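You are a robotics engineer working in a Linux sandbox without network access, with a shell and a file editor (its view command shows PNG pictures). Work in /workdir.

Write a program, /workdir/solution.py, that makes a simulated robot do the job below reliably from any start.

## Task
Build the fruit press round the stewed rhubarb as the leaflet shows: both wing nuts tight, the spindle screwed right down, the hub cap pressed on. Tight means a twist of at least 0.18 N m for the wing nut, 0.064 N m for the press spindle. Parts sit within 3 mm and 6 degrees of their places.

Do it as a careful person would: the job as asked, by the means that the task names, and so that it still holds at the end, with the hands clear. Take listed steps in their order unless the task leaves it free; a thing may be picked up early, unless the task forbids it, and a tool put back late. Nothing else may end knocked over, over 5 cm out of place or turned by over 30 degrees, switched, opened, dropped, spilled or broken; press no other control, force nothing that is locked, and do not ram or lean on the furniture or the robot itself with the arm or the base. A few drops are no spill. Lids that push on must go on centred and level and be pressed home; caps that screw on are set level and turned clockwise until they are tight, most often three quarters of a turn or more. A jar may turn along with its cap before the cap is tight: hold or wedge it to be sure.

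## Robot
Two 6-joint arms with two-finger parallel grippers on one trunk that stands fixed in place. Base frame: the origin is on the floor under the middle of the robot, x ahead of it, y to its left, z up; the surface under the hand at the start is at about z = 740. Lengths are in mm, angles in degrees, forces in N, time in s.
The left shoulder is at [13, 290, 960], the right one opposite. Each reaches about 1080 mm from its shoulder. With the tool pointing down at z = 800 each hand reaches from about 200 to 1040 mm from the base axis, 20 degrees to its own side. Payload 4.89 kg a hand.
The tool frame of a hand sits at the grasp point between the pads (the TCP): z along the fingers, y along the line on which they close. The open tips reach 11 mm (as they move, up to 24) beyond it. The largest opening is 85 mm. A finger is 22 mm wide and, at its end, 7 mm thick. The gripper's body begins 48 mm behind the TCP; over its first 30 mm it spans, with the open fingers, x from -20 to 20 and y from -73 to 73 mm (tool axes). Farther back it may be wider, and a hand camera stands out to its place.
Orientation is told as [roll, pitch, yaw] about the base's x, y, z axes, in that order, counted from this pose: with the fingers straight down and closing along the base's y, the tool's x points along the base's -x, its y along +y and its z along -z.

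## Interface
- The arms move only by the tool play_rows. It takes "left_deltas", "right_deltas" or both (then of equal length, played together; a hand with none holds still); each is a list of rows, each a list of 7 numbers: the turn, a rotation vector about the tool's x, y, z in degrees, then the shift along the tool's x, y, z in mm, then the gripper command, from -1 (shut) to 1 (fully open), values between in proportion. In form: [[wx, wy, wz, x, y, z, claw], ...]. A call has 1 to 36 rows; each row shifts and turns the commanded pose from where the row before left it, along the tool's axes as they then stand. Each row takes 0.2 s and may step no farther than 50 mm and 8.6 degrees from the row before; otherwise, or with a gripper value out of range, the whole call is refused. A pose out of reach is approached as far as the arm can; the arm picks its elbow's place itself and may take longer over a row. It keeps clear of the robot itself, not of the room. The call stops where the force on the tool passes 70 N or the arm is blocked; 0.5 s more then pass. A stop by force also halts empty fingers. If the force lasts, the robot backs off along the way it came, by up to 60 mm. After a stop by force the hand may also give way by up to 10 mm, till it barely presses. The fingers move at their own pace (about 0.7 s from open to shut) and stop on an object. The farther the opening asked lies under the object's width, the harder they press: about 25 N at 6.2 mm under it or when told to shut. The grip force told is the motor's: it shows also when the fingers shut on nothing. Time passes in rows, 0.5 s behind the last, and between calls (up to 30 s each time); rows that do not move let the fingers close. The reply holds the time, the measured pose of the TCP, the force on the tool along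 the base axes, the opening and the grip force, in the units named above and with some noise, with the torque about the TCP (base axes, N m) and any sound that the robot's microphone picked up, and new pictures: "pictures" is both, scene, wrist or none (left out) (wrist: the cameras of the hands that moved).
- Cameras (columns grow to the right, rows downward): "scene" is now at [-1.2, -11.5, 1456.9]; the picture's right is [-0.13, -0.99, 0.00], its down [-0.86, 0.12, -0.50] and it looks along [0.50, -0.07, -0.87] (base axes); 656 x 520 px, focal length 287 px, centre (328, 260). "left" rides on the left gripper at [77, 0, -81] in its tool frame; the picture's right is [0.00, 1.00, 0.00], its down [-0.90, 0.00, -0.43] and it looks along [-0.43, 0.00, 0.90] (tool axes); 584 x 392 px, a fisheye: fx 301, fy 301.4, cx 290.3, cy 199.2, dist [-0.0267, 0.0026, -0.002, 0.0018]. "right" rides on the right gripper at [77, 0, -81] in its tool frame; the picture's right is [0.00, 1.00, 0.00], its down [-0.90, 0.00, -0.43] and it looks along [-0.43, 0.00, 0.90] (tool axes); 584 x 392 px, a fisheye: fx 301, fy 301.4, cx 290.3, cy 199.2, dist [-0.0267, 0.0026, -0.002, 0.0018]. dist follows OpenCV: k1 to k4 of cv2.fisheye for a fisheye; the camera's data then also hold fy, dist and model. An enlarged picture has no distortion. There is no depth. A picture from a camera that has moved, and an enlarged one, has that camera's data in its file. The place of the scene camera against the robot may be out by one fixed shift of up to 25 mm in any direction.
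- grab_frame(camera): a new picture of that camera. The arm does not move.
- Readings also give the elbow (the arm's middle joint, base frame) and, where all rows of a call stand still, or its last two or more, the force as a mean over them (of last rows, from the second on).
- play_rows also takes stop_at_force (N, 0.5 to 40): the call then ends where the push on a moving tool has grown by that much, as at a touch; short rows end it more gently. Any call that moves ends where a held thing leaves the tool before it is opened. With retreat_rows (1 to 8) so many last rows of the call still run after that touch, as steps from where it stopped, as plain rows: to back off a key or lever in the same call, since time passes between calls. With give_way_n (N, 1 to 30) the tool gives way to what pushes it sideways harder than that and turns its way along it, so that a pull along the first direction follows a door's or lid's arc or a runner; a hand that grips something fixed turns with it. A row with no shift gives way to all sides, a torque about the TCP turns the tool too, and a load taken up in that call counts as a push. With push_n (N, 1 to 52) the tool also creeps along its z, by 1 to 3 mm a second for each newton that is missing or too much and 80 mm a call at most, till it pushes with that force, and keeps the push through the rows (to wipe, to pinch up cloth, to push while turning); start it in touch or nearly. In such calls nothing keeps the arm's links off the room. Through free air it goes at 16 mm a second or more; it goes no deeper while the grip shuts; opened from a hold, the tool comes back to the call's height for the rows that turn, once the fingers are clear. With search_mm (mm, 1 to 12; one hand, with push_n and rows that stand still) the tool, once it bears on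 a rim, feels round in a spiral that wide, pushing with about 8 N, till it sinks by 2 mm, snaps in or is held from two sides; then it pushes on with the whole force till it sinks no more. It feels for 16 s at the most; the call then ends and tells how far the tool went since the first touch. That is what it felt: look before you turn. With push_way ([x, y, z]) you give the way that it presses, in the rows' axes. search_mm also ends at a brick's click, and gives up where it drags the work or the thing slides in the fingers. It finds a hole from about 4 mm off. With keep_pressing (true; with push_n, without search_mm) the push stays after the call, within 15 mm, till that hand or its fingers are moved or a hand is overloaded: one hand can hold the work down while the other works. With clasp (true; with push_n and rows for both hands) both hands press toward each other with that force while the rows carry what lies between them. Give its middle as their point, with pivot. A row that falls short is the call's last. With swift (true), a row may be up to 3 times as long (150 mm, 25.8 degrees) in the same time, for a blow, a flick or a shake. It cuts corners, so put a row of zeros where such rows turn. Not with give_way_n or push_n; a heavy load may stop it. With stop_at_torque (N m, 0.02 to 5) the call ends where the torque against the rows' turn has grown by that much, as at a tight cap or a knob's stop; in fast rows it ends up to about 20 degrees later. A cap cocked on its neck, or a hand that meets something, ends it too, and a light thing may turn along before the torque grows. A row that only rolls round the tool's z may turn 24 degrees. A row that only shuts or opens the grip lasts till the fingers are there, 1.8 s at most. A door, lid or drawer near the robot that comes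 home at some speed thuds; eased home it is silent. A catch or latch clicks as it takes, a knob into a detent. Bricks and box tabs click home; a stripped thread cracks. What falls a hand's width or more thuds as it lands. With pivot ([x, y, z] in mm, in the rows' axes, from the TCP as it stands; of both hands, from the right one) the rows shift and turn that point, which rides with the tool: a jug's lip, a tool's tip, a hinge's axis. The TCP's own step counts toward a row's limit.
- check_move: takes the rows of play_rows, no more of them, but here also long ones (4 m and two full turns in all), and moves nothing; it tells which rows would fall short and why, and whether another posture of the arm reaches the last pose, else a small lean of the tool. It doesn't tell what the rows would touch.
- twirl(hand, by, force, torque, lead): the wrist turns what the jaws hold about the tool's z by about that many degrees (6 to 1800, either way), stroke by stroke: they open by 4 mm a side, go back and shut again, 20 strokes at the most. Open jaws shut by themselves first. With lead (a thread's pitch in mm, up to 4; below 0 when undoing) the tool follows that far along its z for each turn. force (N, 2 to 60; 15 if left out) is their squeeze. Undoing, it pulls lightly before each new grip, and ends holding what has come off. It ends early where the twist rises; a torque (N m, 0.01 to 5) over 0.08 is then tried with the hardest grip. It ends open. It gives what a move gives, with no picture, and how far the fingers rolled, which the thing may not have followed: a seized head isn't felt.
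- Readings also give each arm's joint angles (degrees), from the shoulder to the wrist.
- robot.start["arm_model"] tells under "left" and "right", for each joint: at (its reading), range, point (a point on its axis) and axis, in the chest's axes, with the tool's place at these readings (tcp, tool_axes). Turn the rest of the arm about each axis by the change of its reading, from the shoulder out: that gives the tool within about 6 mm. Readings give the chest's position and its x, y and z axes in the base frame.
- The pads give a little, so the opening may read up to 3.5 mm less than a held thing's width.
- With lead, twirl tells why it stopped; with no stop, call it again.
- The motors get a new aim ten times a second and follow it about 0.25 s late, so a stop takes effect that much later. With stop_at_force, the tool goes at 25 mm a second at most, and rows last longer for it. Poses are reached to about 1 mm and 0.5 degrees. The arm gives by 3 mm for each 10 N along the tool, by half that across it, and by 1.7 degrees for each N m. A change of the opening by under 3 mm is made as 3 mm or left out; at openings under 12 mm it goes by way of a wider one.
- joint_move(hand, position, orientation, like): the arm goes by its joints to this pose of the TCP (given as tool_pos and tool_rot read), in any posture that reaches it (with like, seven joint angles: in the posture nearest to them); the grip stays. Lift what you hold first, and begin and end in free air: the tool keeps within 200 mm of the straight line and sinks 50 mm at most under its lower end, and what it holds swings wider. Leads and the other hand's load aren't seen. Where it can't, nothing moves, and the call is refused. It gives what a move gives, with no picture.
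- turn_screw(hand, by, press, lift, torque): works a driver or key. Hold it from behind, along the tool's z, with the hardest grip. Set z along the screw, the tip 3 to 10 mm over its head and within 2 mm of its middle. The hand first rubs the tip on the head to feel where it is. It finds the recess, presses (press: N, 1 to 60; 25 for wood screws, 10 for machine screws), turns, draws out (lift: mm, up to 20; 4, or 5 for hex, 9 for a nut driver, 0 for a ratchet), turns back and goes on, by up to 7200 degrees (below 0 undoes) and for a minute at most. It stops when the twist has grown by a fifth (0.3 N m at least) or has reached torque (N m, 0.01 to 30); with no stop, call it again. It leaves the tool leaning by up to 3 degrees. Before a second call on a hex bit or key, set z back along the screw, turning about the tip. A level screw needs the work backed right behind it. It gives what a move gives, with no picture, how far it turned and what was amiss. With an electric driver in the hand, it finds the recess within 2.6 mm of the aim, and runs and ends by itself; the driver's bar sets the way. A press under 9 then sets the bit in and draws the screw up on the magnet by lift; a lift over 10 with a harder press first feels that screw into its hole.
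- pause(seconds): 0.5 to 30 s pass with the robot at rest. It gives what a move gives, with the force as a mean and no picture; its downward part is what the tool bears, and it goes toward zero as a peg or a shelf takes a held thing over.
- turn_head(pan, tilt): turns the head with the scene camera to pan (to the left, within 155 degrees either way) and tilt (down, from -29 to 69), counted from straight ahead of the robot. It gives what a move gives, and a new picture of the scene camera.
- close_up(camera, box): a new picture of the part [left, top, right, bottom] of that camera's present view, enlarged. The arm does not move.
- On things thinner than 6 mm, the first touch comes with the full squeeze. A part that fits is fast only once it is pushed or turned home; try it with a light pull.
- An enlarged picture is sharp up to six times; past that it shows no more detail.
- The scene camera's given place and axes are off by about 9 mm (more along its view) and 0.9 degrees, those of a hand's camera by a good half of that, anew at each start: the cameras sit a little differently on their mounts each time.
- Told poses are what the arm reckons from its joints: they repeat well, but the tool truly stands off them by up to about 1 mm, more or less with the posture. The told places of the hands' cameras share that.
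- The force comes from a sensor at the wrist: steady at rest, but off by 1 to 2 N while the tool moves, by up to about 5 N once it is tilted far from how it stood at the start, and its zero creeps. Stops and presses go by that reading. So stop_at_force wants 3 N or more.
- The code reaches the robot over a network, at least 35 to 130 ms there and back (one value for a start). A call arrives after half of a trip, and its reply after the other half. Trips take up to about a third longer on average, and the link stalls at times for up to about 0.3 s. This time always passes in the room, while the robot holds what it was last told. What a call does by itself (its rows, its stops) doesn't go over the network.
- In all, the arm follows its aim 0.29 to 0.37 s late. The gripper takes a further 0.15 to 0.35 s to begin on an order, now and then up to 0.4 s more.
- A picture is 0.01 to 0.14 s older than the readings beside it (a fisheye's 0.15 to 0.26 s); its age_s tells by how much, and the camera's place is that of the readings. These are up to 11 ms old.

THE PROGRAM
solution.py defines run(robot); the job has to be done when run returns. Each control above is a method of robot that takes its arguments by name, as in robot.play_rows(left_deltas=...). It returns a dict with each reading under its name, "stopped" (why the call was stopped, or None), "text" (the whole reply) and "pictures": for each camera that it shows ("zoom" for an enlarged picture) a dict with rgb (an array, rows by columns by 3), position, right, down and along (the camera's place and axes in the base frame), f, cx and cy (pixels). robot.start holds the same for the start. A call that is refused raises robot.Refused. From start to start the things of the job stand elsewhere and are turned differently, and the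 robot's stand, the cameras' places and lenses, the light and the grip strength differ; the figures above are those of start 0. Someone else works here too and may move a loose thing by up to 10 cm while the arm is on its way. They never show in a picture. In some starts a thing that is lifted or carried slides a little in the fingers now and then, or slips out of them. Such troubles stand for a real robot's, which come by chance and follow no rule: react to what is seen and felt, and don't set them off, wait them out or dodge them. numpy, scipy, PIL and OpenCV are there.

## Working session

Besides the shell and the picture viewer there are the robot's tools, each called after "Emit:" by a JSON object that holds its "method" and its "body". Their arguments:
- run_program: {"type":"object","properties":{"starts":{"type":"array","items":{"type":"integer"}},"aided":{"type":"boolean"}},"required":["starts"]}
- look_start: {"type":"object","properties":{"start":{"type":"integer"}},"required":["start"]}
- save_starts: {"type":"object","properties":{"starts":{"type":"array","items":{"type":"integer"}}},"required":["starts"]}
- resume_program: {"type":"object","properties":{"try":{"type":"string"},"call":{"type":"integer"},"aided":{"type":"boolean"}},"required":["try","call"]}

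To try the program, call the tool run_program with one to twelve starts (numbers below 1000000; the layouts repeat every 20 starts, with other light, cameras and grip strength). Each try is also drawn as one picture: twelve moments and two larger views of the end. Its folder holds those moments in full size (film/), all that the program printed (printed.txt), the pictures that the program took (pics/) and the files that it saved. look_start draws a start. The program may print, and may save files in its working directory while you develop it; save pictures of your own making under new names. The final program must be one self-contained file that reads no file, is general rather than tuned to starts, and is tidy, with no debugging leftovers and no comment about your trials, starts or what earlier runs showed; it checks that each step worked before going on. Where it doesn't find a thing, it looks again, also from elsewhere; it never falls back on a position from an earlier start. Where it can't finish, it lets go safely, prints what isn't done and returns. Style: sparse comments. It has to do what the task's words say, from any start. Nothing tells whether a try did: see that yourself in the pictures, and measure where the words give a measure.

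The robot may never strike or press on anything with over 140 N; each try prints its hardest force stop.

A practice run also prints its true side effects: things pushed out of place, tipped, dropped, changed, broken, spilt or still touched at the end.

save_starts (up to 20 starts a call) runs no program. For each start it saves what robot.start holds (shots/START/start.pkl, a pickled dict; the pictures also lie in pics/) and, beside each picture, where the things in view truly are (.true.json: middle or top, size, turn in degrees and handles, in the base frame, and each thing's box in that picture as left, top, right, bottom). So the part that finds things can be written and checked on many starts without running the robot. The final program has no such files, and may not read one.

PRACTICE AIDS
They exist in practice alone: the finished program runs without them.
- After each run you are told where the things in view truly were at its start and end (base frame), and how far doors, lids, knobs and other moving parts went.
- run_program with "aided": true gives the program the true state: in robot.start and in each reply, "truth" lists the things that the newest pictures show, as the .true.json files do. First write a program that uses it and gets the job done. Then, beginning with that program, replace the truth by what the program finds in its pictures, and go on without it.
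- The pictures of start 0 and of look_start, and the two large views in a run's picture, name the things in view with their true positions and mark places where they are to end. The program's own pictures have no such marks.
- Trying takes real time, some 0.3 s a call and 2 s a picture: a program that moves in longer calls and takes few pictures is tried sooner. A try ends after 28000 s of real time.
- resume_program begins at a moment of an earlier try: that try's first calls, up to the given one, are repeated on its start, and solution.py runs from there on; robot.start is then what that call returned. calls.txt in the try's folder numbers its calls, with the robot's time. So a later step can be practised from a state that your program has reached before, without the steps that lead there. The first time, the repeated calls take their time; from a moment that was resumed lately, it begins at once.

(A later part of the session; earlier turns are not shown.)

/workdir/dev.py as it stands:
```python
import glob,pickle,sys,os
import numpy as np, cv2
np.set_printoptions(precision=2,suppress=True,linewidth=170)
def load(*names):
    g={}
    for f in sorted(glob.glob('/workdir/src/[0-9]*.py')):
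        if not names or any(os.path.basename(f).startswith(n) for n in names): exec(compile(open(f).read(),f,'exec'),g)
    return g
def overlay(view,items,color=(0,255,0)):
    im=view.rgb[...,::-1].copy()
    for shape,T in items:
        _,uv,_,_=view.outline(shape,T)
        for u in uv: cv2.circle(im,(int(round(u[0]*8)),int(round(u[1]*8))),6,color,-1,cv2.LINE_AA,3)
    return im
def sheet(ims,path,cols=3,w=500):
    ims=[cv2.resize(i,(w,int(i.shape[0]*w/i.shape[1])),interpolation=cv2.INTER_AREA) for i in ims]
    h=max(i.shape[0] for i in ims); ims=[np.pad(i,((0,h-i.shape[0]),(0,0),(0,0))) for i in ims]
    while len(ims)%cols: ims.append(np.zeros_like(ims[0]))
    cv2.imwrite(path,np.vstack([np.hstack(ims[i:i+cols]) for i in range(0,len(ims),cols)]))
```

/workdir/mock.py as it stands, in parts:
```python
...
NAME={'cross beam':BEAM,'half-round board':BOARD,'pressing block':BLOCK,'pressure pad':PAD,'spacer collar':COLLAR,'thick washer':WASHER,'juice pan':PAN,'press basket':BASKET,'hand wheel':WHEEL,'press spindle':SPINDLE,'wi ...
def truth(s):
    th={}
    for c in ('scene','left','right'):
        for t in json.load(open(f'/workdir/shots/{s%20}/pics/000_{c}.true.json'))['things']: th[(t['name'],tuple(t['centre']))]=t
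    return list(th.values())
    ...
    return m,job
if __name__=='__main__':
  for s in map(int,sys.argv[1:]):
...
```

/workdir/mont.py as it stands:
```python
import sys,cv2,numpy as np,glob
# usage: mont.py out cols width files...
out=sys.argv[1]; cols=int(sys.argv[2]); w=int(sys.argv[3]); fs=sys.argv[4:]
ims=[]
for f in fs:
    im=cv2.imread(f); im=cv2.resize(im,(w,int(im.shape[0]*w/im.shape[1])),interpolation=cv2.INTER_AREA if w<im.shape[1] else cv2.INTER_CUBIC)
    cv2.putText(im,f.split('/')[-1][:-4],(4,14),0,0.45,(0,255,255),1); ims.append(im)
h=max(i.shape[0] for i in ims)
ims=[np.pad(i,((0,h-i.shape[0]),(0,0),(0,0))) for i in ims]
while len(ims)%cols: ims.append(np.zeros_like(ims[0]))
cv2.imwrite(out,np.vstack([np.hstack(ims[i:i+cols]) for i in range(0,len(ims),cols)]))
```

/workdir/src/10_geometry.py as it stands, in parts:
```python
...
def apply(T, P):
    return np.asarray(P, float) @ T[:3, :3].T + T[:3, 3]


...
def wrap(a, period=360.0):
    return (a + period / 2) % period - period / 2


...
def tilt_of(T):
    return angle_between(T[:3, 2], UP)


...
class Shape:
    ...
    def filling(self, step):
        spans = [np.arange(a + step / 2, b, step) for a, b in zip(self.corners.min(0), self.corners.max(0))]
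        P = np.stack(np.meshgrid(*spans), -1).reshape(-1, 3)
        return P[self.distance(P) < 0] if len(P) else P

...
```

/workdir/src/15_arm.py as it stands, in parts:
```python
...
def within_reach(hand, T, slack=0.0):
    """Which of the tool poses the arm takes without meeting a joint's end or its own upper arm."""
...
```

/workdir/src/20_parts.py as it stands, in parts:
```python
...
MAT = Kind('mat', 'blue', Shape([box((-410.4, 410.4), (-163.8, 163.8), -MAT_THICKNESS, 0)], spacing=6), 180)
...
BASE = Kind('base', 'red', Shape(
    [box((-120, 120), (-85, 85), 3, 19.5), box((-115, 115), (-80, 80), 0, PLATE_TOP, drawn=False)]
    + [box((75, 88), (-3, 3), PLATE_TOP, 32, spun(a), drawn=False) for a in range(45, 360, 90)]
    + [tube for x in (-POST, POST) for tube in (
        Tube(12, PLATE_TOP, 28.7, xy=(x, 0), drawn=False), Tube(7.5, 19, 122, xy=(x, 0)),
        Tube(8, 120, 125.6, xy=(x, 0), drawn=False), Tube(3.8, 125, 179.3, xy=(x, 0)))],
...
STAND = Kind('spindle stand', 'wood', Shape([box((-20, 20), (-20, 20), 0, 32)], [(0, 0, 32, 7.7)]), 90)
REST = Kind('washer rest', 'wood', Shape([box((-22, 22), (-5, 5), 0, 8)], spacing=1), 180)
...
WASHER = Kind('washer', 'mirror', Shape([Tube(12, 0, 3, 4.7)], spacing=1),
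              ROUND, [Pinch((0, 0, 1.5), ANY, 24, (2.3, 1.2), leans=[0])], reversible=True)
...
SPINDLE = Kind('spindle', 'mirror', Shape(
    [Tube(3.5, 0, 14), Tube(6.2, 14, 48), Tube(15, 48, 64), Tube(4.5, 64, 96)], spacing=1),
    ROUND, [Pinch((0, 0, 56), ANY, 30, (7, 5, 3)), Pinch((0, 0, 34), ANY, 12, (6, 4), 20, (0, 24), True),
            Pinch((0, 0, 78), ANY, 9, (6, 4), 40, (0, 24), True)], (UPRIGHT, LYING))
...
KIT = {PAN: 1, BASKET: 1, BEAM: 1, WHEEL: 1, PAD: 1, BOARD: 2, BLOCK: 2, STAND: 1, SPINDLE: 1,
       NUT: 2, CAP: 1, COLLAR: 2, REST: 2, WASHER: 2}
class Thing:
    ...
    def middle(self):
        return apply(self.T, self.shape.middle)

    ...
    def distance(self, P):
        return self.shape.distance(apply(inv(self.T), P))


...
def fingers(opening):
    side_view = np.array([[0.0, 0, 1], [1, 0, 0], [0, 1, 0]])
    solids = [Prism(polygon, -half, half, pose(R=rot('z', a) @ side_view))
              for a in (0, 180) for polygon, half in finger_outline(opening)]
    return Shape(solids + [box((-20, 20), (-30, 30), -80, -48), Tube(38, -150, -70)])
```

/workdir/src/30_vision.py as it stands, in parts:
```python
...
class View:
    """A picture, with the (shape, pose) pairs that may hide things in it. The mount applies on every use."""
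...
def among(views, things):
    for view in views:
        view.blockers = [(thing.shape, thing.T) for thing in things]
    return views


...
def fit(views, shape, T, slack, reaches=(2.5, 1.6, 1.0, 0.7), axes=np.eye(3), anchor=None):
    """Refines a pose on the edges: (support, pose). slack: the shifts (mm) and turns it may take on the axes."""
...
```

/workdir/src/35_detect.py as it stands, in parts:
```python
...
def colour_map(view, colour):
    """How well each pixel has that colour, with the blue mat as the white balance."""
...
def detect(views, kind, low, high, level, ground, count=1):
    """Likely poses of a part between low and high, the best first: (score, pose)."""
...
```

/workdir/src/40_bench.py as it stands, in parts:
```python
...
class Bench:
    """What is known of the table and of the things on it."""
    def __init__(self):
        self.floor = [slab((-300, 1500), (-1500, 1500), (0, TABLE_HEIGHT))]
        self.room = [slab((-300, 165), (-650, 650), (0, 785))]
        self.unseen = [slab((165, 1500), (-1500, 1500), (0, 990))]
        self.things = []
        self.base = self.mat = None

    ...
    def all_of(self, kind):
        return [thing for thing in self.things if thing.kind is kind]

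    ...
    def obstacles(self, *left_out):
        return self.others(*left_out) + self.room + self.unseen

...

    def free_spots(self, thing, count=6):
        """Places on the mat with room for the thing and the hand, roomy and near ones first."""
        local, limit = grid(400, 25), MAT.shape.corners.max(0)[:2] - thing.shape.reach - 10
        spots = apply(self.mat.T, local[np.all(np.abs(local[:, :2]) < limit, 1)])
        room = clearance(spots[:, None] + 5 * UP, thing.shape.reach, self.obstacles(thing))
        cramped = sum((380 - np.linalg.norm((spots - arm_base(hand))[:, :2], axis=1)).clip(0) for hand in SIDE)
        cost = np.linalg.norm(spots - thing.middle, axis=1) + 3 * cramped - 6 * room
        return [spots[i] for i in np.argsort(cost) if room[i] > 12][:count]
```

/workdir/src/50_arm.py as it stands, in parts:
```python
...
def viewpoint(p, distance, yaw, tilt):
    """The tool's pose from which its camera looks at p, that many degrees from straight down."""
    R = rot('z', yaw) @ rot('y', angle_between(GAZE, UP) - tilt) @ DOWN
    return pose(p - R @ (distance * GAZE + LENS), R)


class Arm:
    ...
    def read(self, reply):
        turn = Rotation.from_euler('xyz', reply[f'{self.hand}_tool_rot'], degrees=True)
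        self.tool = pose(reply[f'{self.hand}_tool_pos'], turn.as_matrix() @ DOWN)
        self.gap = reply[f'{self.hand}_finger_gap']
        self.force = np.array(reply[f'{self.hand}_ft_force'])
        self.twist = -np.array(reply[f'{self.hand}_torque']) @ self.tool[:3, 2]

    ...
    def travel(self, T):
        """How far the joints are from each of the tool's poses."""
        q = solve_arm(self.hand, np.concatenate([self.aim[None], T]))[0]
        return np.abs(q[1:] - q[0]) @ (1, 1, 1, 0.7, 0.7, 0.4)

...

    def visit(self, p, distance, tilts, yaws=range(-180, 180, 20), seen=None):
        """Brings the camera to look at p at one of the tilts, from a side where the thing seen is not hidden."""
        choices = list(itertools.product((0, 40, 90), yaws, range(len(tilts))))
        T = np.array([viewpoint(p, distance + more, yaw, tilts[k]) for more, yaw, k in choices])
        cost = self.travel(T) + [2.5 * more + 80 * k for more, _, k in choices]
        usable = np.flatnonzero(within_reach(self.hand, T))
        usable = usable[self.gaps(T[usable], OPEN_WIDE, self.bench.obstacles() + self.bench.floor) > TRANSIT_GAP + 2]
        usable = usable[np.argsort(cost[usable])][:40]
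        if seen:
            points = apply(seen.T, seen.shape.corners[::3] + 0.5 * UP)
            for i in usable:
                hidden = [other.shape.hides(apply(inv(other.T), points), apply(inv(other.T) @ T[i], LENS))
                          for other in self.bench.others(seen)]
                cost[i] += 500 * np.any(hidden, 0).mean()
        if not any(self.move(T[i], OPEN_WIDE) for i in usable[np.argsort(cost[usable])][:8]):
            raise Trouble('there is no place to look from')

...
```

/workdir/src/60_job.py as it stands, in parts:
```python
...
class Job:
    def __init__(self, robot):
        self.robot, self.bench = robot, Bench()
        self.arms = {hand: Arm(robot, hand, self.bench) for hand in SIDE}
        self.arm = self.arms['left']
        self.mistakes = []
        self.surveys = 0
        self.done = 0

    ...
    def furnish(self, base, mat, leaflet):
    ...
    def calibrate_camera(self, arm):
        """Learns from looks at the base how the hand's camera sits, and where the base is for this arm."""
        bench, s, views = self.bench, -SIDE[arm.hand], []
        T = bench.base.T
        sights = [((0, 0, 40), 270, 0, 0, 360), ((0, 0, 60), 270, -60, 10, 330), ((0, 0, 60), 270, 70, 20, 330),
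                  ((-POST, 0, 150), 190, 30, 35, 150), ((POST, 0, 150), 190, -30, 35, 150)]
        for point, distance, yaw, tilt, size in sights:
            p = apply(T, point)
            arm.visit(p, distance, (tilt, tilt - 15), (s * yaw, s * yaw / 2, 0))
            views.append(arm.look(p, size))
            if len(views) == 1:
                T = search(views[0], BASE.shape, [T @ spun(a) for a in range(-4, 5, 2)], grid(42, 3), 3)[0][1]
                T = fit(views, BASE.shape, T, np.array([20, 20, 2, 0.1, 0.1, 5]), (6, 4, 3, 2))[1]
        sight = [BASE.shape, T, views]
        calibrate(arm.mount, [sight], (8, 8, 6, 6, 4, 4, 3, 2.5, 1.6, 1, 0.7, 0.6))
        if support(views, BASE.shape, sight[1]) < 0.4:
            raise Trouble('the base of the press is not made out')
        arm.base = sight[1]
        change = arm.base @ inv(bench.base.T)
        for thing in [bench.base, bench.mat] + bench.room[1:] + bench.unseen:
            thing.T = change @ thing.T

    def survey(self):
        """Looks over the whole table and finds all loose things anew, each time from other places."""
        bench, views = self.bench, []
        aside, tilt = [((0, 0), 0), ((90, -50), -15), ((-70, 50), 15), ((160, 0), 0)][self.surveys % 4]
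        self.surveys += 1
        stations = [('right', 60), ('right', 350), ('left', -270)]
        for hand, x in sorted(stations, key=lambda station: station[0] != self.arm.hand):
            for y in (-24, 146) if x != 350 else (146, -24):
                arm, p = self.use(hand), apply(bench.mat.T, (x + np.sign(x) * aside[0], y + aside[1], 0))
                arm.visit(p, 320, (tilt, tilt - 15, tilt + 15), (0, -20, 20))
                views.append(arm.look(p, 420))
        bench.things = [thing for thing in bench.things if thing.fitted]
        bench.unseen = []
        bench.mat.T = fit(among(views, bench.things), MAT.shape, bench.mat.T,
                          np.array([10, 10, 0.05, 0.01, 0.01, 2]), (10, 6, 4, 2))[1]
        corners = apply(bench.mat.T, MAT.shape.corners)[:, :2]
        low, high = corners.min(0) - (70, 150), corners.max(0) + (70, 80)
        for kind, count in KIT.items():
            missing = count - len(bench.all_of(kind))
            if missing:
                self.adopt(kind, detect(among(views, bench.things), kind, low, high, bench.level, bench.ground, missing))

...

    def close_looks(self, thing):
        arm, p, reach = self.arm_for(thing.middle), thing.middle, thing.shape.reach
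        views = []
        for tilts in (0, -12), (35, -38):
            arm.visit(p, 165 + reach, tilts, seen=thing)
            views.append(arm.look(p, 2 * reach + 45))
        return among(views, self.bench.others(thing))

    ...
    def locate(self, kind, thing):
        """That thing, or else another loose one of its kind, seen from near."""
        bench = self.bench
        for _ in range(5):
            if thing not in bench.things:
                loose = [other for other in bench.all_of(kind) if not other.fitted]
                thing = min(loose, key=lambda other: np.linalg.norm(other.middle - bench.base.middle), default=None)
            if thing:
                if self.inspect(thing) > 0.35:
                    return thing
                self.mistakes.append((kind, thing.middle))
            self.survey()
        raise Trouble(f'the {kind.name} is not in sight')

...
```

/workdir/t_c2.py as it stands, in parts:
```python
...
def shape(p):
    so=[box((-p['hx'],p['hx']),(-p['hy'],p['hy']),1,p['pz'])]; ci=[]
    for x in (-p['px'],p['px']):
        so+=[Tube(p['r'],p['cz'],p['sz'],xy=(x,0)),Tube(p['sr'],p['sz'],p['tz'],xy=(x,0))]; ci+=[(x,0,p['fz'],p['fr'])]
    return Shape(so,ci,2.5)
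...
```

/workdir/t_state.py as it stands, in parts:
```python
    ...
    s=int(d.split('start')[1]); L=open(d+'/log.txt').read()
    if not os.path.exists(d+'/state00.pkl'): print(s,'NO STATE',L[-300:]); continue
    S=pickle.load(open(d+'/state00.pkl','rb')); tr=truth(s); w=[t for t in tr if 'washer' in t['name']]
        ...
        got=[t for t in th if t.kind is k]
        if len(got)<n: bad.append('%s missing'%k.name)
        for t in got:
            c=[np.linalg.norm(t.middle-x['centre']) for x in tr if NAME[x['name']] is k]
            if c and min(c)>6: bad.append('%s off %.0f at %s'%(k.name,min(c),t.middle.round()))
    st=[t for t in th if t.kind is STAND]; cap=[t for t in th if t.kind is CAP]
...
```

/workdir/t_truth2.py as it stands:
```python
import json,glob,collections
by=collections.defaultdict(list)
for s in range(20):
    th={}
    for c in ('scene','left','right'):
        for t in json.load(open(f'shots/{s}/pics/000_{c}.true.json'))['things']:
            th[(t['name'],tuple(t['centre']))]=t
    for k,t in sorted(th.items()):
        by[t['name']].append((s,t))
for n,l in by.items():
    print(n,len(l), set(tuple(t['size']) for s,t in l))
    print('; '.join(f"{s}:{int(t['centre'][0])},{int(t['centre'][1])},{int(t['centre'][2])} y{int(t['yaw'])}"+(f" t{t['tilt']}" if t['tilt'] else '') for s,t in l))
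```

```bash
cd /workdir && export OMP_NUM_THREADS=1 && python3 - <<'E'
import re
p='src/50_arm.py'; s=open(p).read()
old=s[s.index("    def visit("):s.index("        usable = np.flatnonzero(within_reach(self.hand, T))")]
new='''    def visit(self, p, distance, tilts, yaw=None, seen=None):
        """Brings the camera to look at p at one of the tilts, from a side where the thing seen is not hidden."""
        choices = list(itertools.product((0, 40, 90), range(-180, 180, 15), range(len(tilts))))
        T = np.array([viewpoint(p, distance + more, side, tilts[k]) for more, side, k in choices])
        cost = self.travel(T) + [2.5 * more + 80 * k + 3 * abs(0 if yaw is None else wrap(side - yaw))
                                 for more, side, k in choices]
'''
s=s.replace(old,new); open(p,'w').write(s)
p='src/60_job.py'; s=open(p).read()
s=s.replace("arm.visit(p, distance, (tilt, tilt - 15), (s * yaw, s * yaw / 2, 0))","arm.visit(p, distance, (tilt, tilt - 15), s * yaw)")
s=s.replace("arm.visit(p, 320, (tilt, tilt - 15, tilt + 15), (0, -20, 20))","arm.visit(p, 320, (tilt, tilt - 15, tilt + 15), 0)")
s=s.replace("((0, 0, 60), 270, 70, 20, 330)","((0, 0, 60), 270, 75, 20, 330)")
open(p,'w').write(s)
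E
python3 t_truth2.py | grep -A1 -E "^(press spindle|wing nut|spacer collar|thick washer)"; cat shots/7/pics/000_scene.true.json | head -c 1500; python3 mont.py pics/a.png 3 656 shots/7/pics/000_scene.png shots/3/pics/000_scene.png shots/9/pics/000_scene.png
```

```text
press spindle 20 {(30.0, 30.0, 96.0)}
0:452,-212,763 y49 t78; 1:557,-263,764 y94 t90; 2:490,-190,797 y-90; 3:750,-236,764 y57 t90; 4:534,-205,764 y-156 t90; 5:553,-224,764 y68 t90; 6:677,-150,764 y-32 t90; 7:482,-233,764 y-16 t90; 8:590,-190,797 y-90; 9:490,-290,797 y-90; 10:492,-179,764 y67 t90; 11:450,-205,764 y115 t90; 12:490,-290,797 y-90; 13:542,-206,764 y65 t90; 14:495,-307,764 y161 t90; 15:558,-103,764 y-105 t90; 16:452,-249,764 y100 t90; 17:650,-278,764 y26 t90; 18:600,-149,764 y7 t90; 19:566,-212,764 y68 t90
--
spacer collar 40 {(22.0, 21.0, 24.0)}
0:242,-468,761 y-32; 0:295,-430,761 y123; 1:455,-425,761 y-94; 1:541,-423,761 y47; 2:224,-323,761 y-37; 2:240,-373,761 y-123; 3:555,-493,752 y82; 3:614,-363,761 y-160; 4:293,-493,750 y3 t90; 4:353,-420,761 y118; 5:403,-497,750 y170 t90; 5:575,-450,761 y157; 6:380,-316,761 y-29; 6:637,-404,752 y168; 7:201,-138,750 y-90 t90; 7:357,-347,761 y92; 8:320,-447,750 y-3 t90; 8:353,-178,761 y-48; 9:227,-483,761 y172; 9:417,-461,761 y167; 10:320,-224,761 y-55; 10:365,-445,750 y2 t90; 11:234,-386,761 y-122; 11:328,-409,761 y-115; 12:298,-463,761 y-118; 12:519,-548,752 y-94; 13:333,-339,761 y58; 13:480,-309,761 y-69; 14:278,-413,761 y154; 14:299,-498,761 y136; 15:301,-379,761 y95; 15:490,-181,761 y-179; 16:326,-366,761 y72; 16:489,-490,750 y-3 t90; 17:465,-284,761 y-163; 17:641,-380,761 y98; 18:353,-451,752 y105; 18:470,-451,752 y19; 19:371,-457,761 y59; 19:495,-425,761 y3
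thick washer 40 {(24.0, 23.0, 3.0)}
0:395,-290,758 y-90; 0:395,-230,758 y-90; 1:495,-290,758 y-90; 1:495,-230,758 y-90; 2:395,-240,758 y-90; 2:395,-180,758 y-90; 3:695,-290,758 y-90; 3:695,-230,758 y-90; 4:445,-290,758 y-90; 4:445,-230,758 y-90; 5:495,-290,758 y-90; 5:495,-230,758 y-90; 6:545,-190,758 y-90; 6:545,-130,758 y-90; 7:395,-240,758 y-90; 7:395,-180,758 y-90; 8:495,-240,758 y-90; 8:495,-180,758 y-90; 9:395,-340,758 y-90; 9:395,-280,758 y-90; 10:445,-240,758 y-90; 10:445,-180,758 y-90; 11:395,-240,758 y-90; 11:395,-180,758 y-90; 12:395,-340,758 y-90; 12:395,-280,758 y-90; 13:495,-240,758 y-90; 13:495,-180,758 y-90; 14:445,-340,758 y-90; 14:445,-280,758 y-90; 15:445,-240,758 y-90; 15:445,-180,758 y-90; 16:395,-290,758 y-90; 16:395,-230,758 y-90; 17:545,-290,758 y-90; 17:545,-230,758 y-90; 18:495,-240,758 y-90; 18:495,-180,758 y-90; 19:445,-290,758 y-90; 19:445,-230,758 y-90
wing nut 40 {(42.0, 17.0, 22.0)}
0:361,-373,757 y-136 t90; 0:400,-425,760 y-90; 1:452,-485,748 y21 t123; 1:507,-366,757 y-44 t90; 2:279,-248,757 y-12 t90; 2:292,-431,748 y78 t91; 3:621,-433,757 y-80 t90; 3:625,-284,757 y-127 t90; 4:474,-415,757 y162 t90; 4:516,-491,748 y-163 t90; 5:456,-346,757 y146 t90; 5:478,-443,757 y-155 t90; 6:533,-397,748 y-114 t90; 6:543,-277,757 y2 t90; 7:341,-444,748 y-90 t90; 7:409,-323,757 y-42 t90; 8:486,-290,757 y8 t90; 8:550,-443,748 y-109 t90; 9:370,-405,760 y-90; 9:461,-547,748 y85 t90; 10:417,-425,748 y155 t88; 10:445,-297,757 y-157 t90; 11:289,-414,757 y-74 t90; 11:393,-301,757 y83 t90; 12:356,-474,757 y-13 t90; 12:375,-398,757 y56 t90; 13:387,-327,757 y125 t90; 13:493,-365,757 y-107 t90; 14:381,-533,749 y18 t131; 14:442,-414,757 y59 t90; 15:412,-261,757 y-91 t90; 15:463,-363,757 y-121 t90; 16:369,-492,748 y-173 t90; 16:400,-393,757 y18 t90; 17:508,-339,757 y-76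 t90; 17:591,-316,757 y87 t90; 18:455,-284,757 y42 t90; 18:527,-402,757 y-31 t90; 19:431,-382,757 y-153 t90; 19:452,-485,748 y32 t90
{"time_s": 0.0, "things": [{"name": "juice pan", "centre": [303.0, 216.0, 761.0], "size": [148.0, 148.0, 24.0], "yaw": -172.0, "tilt": 0, "foot_top_z": [749.0, 773.0], "box": [210, 254, 271, 311]}, {"name": "press basket", "centre": [480.0, 215.0, 786.0], "size": [112.0, 109.0, 75.0], "yaw": -90.0, "tilt": 0, "foot_top_z": [749.0, 824.0], "box": [223, 194, 270, 243]}, {"name": "half-round board", "centre": [382.0, 362.0, 764.0], "size": [92.0, 45.0, 31.0], "yaw": -142.0, "tilt": 0, "foot_top_z": [749.0, 780.0], "box": [174, 242, 201, 273]}, {"name": "pressing block", "centre": [319.0, -232.0, 759.0], "size": [20.0, 80.0, 20.0], "yaw": 109.0, "tilt": 0, "foot_top_z": [749.0, 769.0], "box": [404, 260, 427, 292]}, {"name": "spacer collar", "centre": [201.0, -138.0, 750.0], "size": [22.0, 21.0, 24.0], "yaw": -90.0, "tilt": 90, "foot_top_z": [736.0, 765.0], "box": [378, 315, 388, 327]}, {"name": "thick washer", "centre": [395.0, -180.0, 758.0], "size": [24.0, 23.0, 3.0], "yaw": -90.0, "tilt": 0, "foot_top_z": [757.0, 760.0], "box": [387, 247, 396, 255]}, {"name": "half-round board", "centre": [493.0, 335.0, 764.0], "size": [92.0, 45.0, 31.0], "yaw": 118.0, "tilt": 0, "foot_top_z": [749.0, 780.0], "box": [190, 209, 223, 230]}, {"name": "pressing block", "centre": [271.0, -419.0, 759.0], "size": [20.0, 80.0, 20.0], "yaw": -90.0, "tilt": 0, "foot_top_z": [749.0, 769.0], "box": [481, 277, 501, 309]}, {"name": "spacer collar", "centre": [357.0, -347.0, 761.0], "size": [22.0, 21.0, 24.0
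```

View /workdir/pics/a.png

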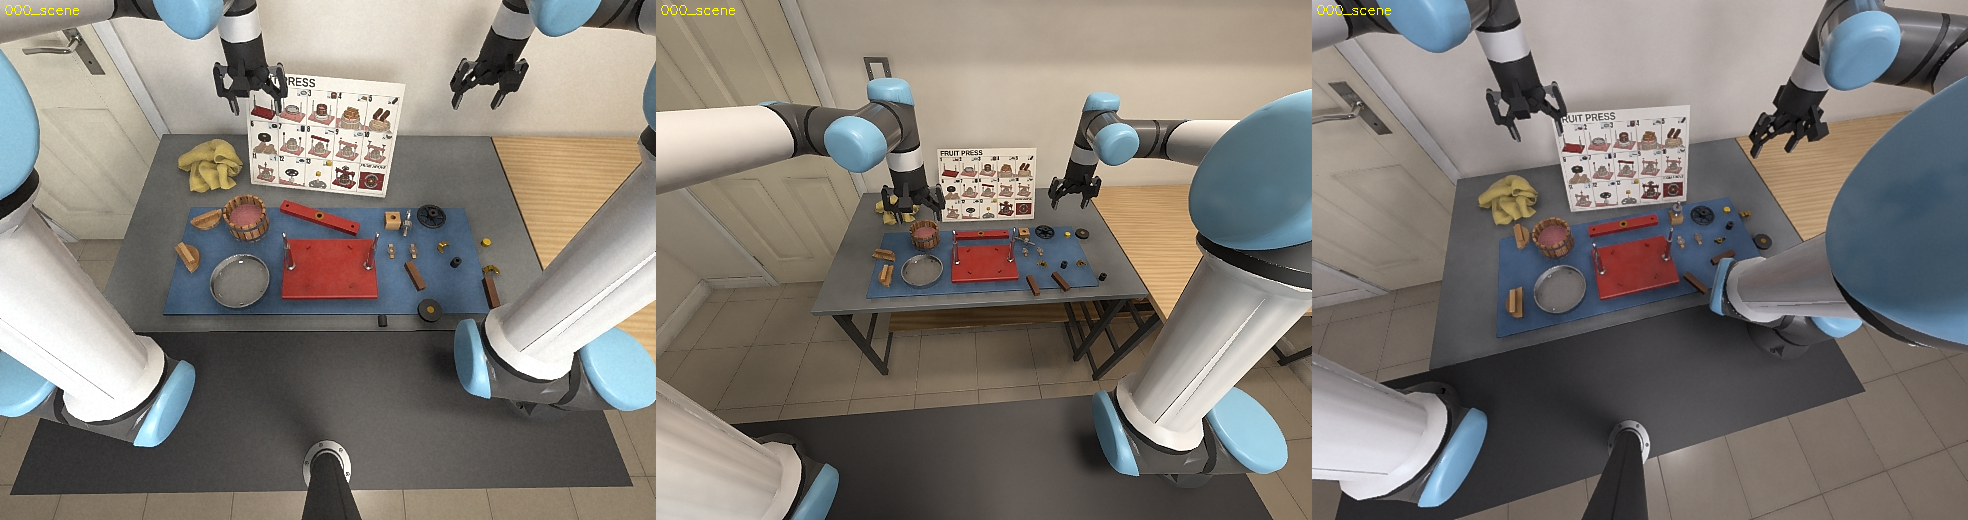

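```bash
cd /workdir && export OMP_NUM_THREADS=1 && python3 - <<'E'
p='src/60_job.py'; s=open(p).read()
a=s.index("        bench.things = [thing for thing in bench.things if thing.fitted]\n"); b=s.index("    def close_looks(")
s=s[:a]+"        bench.take_stock(views)\n\n"+s[b:]
s=s.replace("        self.mistakes = []\n","").replace("self.mistakes.append","bench.mistakes.append")
open(p,'w').write(s)
p='src/40_bench.py'; s=open(p).read()
s=s.replace("        self.things = []\n","        self.things, self.mistakes = [], []\n")
s=s.replace("    def free_spots(",'''    def take_stock(self, views):
        """Finds all loose things anew, the large ones first."""
        self.things, self.unseen = [thing for thing in self.things if thing.fitted], []
        self.mat.T = fit(among(views, self.obstacles()), MAT.shape, self.mat.T,
                         np.array([10, 10, 0.05, 0.01, 0.01, 2]), (10, 6, 4, 2))[1]
        corners = apply(self.mat.T, MAT.shape.corners)[:, :2]
        for kind, count in KIT.items():
            missing, margin = count - len(self.all_of(kind)), np.array((70, 150)) * (kind not in (STAND, REST))
            if missing:
                self.adopt(kind, detect(among(views, self.obstacles()), kind, corners.min(0) - margin,
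                                        corners.max(0) + margin, self.level, self.ground, missing))

    def adopt(self, kind, found):
        """Takes the likeliest of the poses found that do not clash with what is known."""
        things = [(score, Thing(kind, T)) for score, T in found]
        things = [(score * 0.4 ** sum(k is kind and np.linalg.norm(p - thing.middle) < 20 for k, p in self.mistakes), thing)
                  for score, thing in things]
        for score, thing in sorted(things, key=lambda pair: -pair[0]):
            inside = apply(thing.T, kind.shape.filling(max(2.0, kind.shape.reach / 15)))
            clash = max(np.mean(other.distance(inside) < 0) for other in self.obstacles()
                        if {kind, other.kind} not in ({SPINDLE, STAND}, {WASHER, REST}))
            if score > 0.12 and clash < 0.15 and len(self.all_of(kind)) < KIT[kind]:
                self.things.append(thing)

    def free_spots(''')
open(p,'w').write(s)
E
cat > t_survey.py <<'E'
"""python3 t_survey.py runglob [verbose kinds]: redo the survey offline and compare with truth"""
from mock import *
KINDS={k.name:k for k in [*KIT,BASE]}
def load_view(f,mount=None):
    d=pickle.load(open(f,'rb')); F=d['tool']@d['in_tool']
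    v=View(dict(rgb=d['rgb'],right=F[:3,0],down=F[:3,1],along=F[:3,2],position=F[:3,3],f=d['f'][0],cx=d['centre'][0]+.5,cy=d['centre'][1]+.5),d['tool'],d['mount'],[(fingers(round(d['gap'])),d['tool'])]); v.d=d; v.call=int(f[-8:-4]); return v
def bench_of(S):
    j=Job.__new__(Job); j.bench=Bench(); j.furnish(S['things'][0][1],S['mat'],S['room'][1]); return j.bench
def judge(s,things):
    tr=truth(s); bad=[]
    for k,n in KIT.items():
        got=[t for t in things if t.kind is k]
        if len(got)<n: bad.append('%s missing'%k.name)
        for t in got:
            c=[np.linalg.norm(t.middle-x['centre']) for x in tr if NAME[x['name']] is k]
            if c and min(c)>8: bad.append('%s off %.0f at %s'%(k.name,min(c),t.middle.round()))
    return bad
if __name__=='__main__':
  for d in sorted(glob.glob('runs/%s'%sys.argv[1])):
    s=int(d.split('start')[1]); S=pickle.load(open(d+'/state00.pkl','rb')); b=bench_of(S); t0=time.time()
    views=[load_view(f.replace('/o0','/v0').replace('_survey.jpg','.pkl')) for f in sorted(glob.glob(d+'/o*_survey.jpg'))[:6]]
    ad=b.adopt; tr=truth(s); marg=[]
    def adopt(kind,found):
        ad(kind,found); C=[x['centre'] for x in tr if NAME[x['name']] is kind] or [t.middle for t in b.all_of(kind)] or [np.zeros(3)]
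        dist=[min(np.linalg.norm(apply(T,kind.shape.middle)-c) for c in C) for _,T in found]
        good=[max([sc for sc,T in found if np.linalg.norm(apply(T,kind.shape.middle)-c)<9],default=0) for c in C]; false=max([sc for (sc,_),e in zip(found,dist) if e>25],default=0)
        if min(good)<1.6*false or min(good)<0.3: marg.append('%s %.2f/%.2f'%(kind.name.split()[-1],min(good),false))
        if kind.name.split()[-1] in sys.argv[2:]: print('   ',kind.name,[('%.2f'%sc,apply(T,kind.shape.middle).round().tolist(),round(tilt_of(T)),round(e)) for (sc,T),e in list(zip(found,dist))[:7]])
    b.adopt=adopt; b.take_stock(views)
    print(s,judge(s,b.things),marg,'%.0fs'%(time.time()-t0),flush=True)
    if 'draw' in sys.argv: sheet([overlay(v,[(t.shape,t.T) for t in b.things]) for v in among(views,[])],'pics/s%d.png'%s,3,584)
E
(python3 t_survey.py '015_start4[0-4]' spindle > /tmp/a.txt &  python3 t_survey.py '015_start4[5-9]' spindle > /tmp/b.txt; wait); cat /tmp/a.txt /tmp/b.txt
```

```text
    spindle [('0.35', [183.0, -382.0, 756.0], 91, 318), ('0.35', [594.0, -218.0, 795.0], 0, 145), ('0.33', [184.0, -395.0, 755.0], 89, 325), ('0.30', [183.0, -415.0, 755.0], 90, 337), ('0.29', [183.0, -429.0, 756.0], 90, 346), ('0.29', [594.0, -302.0, 787.0], 2, 169), ('0.29', [184.0, -350.0, 755.0], 90, 301)]
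40 ['spindle off 318 at [ 183. -382.  756.]'] ['beam 0.71/0.46', 'spindle 0.00/0.35', 'nut 0.31/0.30'] 40s
    spindle [('0.43', [559.0, -260.0, 764.0], 91, 4), ('0.36', [709.0, -338.0, 788.0], 2, 171), ('0.35', [721.0, -256.0, 747.0], 89, 165), ('0.35', [559.0, -260.0, 764.0], 89, 4), ('0.33', [719.0, -224.0, 776.0], 3, 167), ('0.33', [724.0, -188.0, 756.0], 91, 184), ('0.30', [726.0, -255.0, 754.0], 92, 170)]
41 [] ['beam 0.58/0.42', 'spindle 0.43/0.36', 'nut 0.41/0.41', 'rest 0.36/0.24'] 39s
    spindle [('0.68', [490.0, -189.0, 799.0], 0, 2), ('0.36', [607.0, -83.0, 756.0], 89, 164), ('0.33', [612.0, -86.0, 752.0], 90, 167), ('0.30', [601.0, -116.0, 756.0], 90, 140), ('0.24', [600.0, -105.0, 756.0], 92, 145), ('0.21', [198.0, 13.0, 765.0], 93, 357), ('0.20', [196.0, 23.0, 766.0], 88, 364)]
42 ['washer rest missing'] ['rest 0.00/0.00', 'washer 0.77/0.52'] 39s
    spindle [('0.42', [740.0, -251.0, 764.0], 94, 18), ('0.41', [751.0, -237.0, 764.0], 93, 1), ('0.31', [929.0, -279.0, 754.0], 88, 184), ('0.27', [935.0, -166.0, 744.0], 92, 199), ('0.24', [918.0, -160.0, 759.0], 91, 184), ('0.21', [899.0, -308.0, 788.0], 3, 168), ('0.21', [929.0, -283.0, 757.0], 90, 185)]
43 ['spindle off 18 at [ 740. -251.  764.]', 'washer off 236 at [ 930. -300.  742.]', 'washer off 589 at [859. 336. 741.]'] ['beam 0.62/0.46', 'spindle 0.41/0.31', 'washer 0.00/0.23'] 37s
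    spindle [('0.45', [536.0, -203.0, 765.0], 89, 3), ('0.39', [668.0, -292.0, 757.0], 89, 160), ('0.35', [668.0, -300.0, 754.0], 92, 165), ('0.35', [536.0, -204.0, 764.0], 88, 2), ('0.35', [669.0, -89.0, 786.0], 2, 179), ('0.30', [671.0, -279.0, 751.0], 90, 156), ('0.29', [666.0, -299.0, 755.0], 90, 162)]
44 ['spacer collar off 16 at [ 303. -491.  763.]', 'washer off 567 at [610. 313. 742.]', 'washer off 395 at [577. 142. 749.]'] ['beam 0.57/0.38', 'spindle 0.45/0.39', 'collar 0.00/0.35', 'rest 0.42/0.27', 'washer 0.00/0.51'] 41s
    spindle [('0.36', [555.0, -222.0, 765.0], 94, 2), ('0.36', [725.0, -247.0, 751.0], 91, 174), ('0.33', [555.0, -223.0, 766.0], 90, 4), ('0.33', [654.0, -84.0, 773.0], 88, 173), ('0.29', [656.0, -87.0, 755.0], 90, 171), ('0.29', [720.0, -283.0, 755.0], 92, 177), ('0.27', [721.0, -254.0, 766.0], 91, 171)]
45 [] ['beam 0.65/0.42', 'spindle 0.36/0.36', 'cap 0.70/0.49', 'collar 0.62/0.40', 'washer 0.76/0.52'] 41s
    spindle [('0.41', [679.0, -148.0, 766.0], 88, 4), ('0.36', [679.0, -148.0, 763.0], 88, 3), ('0.35', [779.0, -42.0, 763.0], 88, 149), ('0.34', [782.0, -45.0, 750.0], 91, 149), ('0.34', [779.0, -75.0, 753.0], 89, 127), ('0.28', [773.0, -93.0, 755.0], 90, 112), ('0.28', [773.0, -90.0, 756.0], 90, 114)]
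46 [] ['beam 0.69/0.47', 'spindle 0.41/0.35'] 39s
    spindle [('0.37', [620.0, -7.0, 788.0], 2, 266), ('0.36', [182.0, -345.0, 756.0], 91, 321), ('0.33', [181.0, -342.0, 756.0], 87, 320), ('0.32', [182.0, -379.0, 756.0], 91, 334), ('0.27', [600.0, -197.0, 788.0], 7, 126), ('0.26', [189.0, -322.0, 767.0], 90, 307), ('0.25', [175.0, -311.0, 743.0], 92, 317)]
47 ['spindle off 266 at [620.  -7. 788.]', 'spacer collar off 12 at [ 212. -136.  753.]', 'washer rest missing'] ['spindle 0.00/0.37', 'collar 0.00/0.34', 'rest 0.00/0.00'] 38s
    spindle [('0.60', [591.0, -189.0, 798.0], 2, 2), ('0.47', [708.0, -44.0, 787.0], 2, 188), ('0.17', [545.0, -429.0, 753.0], 90, 247), ('0.16', [345.0, 8.0, 756.0], 90, 318), ('0.15', [345.0, -81.0, 750.0], 88, 272), ('0.15', [543.0, -433.0, 753.0], 87, 251), ('0.14', [349.0, 21.0, 762.0], 90, 322)]
48 ['wing nut off 9 at [ 486. -283.  752.]'] ['stand 0.24/0.19', 'spindle 0.60/0.47', 'nut 0.00/0.21'] 38s
    spindle [('0.64', [491.0, -288.0, 799.0], 1, 3), ('0.38', [596.0, -277.0, 757.0], 89, 114), ('0.38', [181.0, -447.0, 755.0], 91, 349), ('0.35', [589.0, -267.0, 757.0], 87, 109), ('0.34', [182.0, -447.0, 756.0], 87, 348), ('0.27', [182.0, -463.0, 756.0], 89, 356), ('0.26', [179.0, -395.0, 750.0], 91, 332)]
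49 ['pressure pad off 198 at [ 186. -678.  746.]', 'wing nut off 8 at [ 469. -548.  749.]'] ['pad 0.00/0.21', 'nut 0.32/0.29', 'cap 0.85/0.58', 'rest 0.42/0.28'] 39s
```

```bash
cd /workdir && export OMP_NUM_THREADS=1 && cat > t_chart.py <<'E'
from t_survey import *
ims=[]
for s,i in [a.split(':') for a in sys.argv[2:]]:
    d=glob.glob('runs/%s_start%s'%(sys.argv[1],s))[0]
    f=sorted(glob.glob(d+'/o*_survey.jpg'))[int(i)]; v=load_view(f.replace('/o0','/v0').replace('_survey.jpg','.pkl'))
    S=pickle.load(open(d+'/state00.pkl','rb')); b=bench_of(S)
    ims.append(overlay(v,[(t.shape,t.T) for t in b.room]))
    ims.append((np.dstack([colour_map(v,c) for c in ('mirror','gold','black')])*255).astype(np.uint8))
sheet(ims,'pics/a.png',4,480)
E
python3 t_chart.py 015 49:2 49:3 43:1 44:3 48:2 40:1
```

```text
(no output)
```

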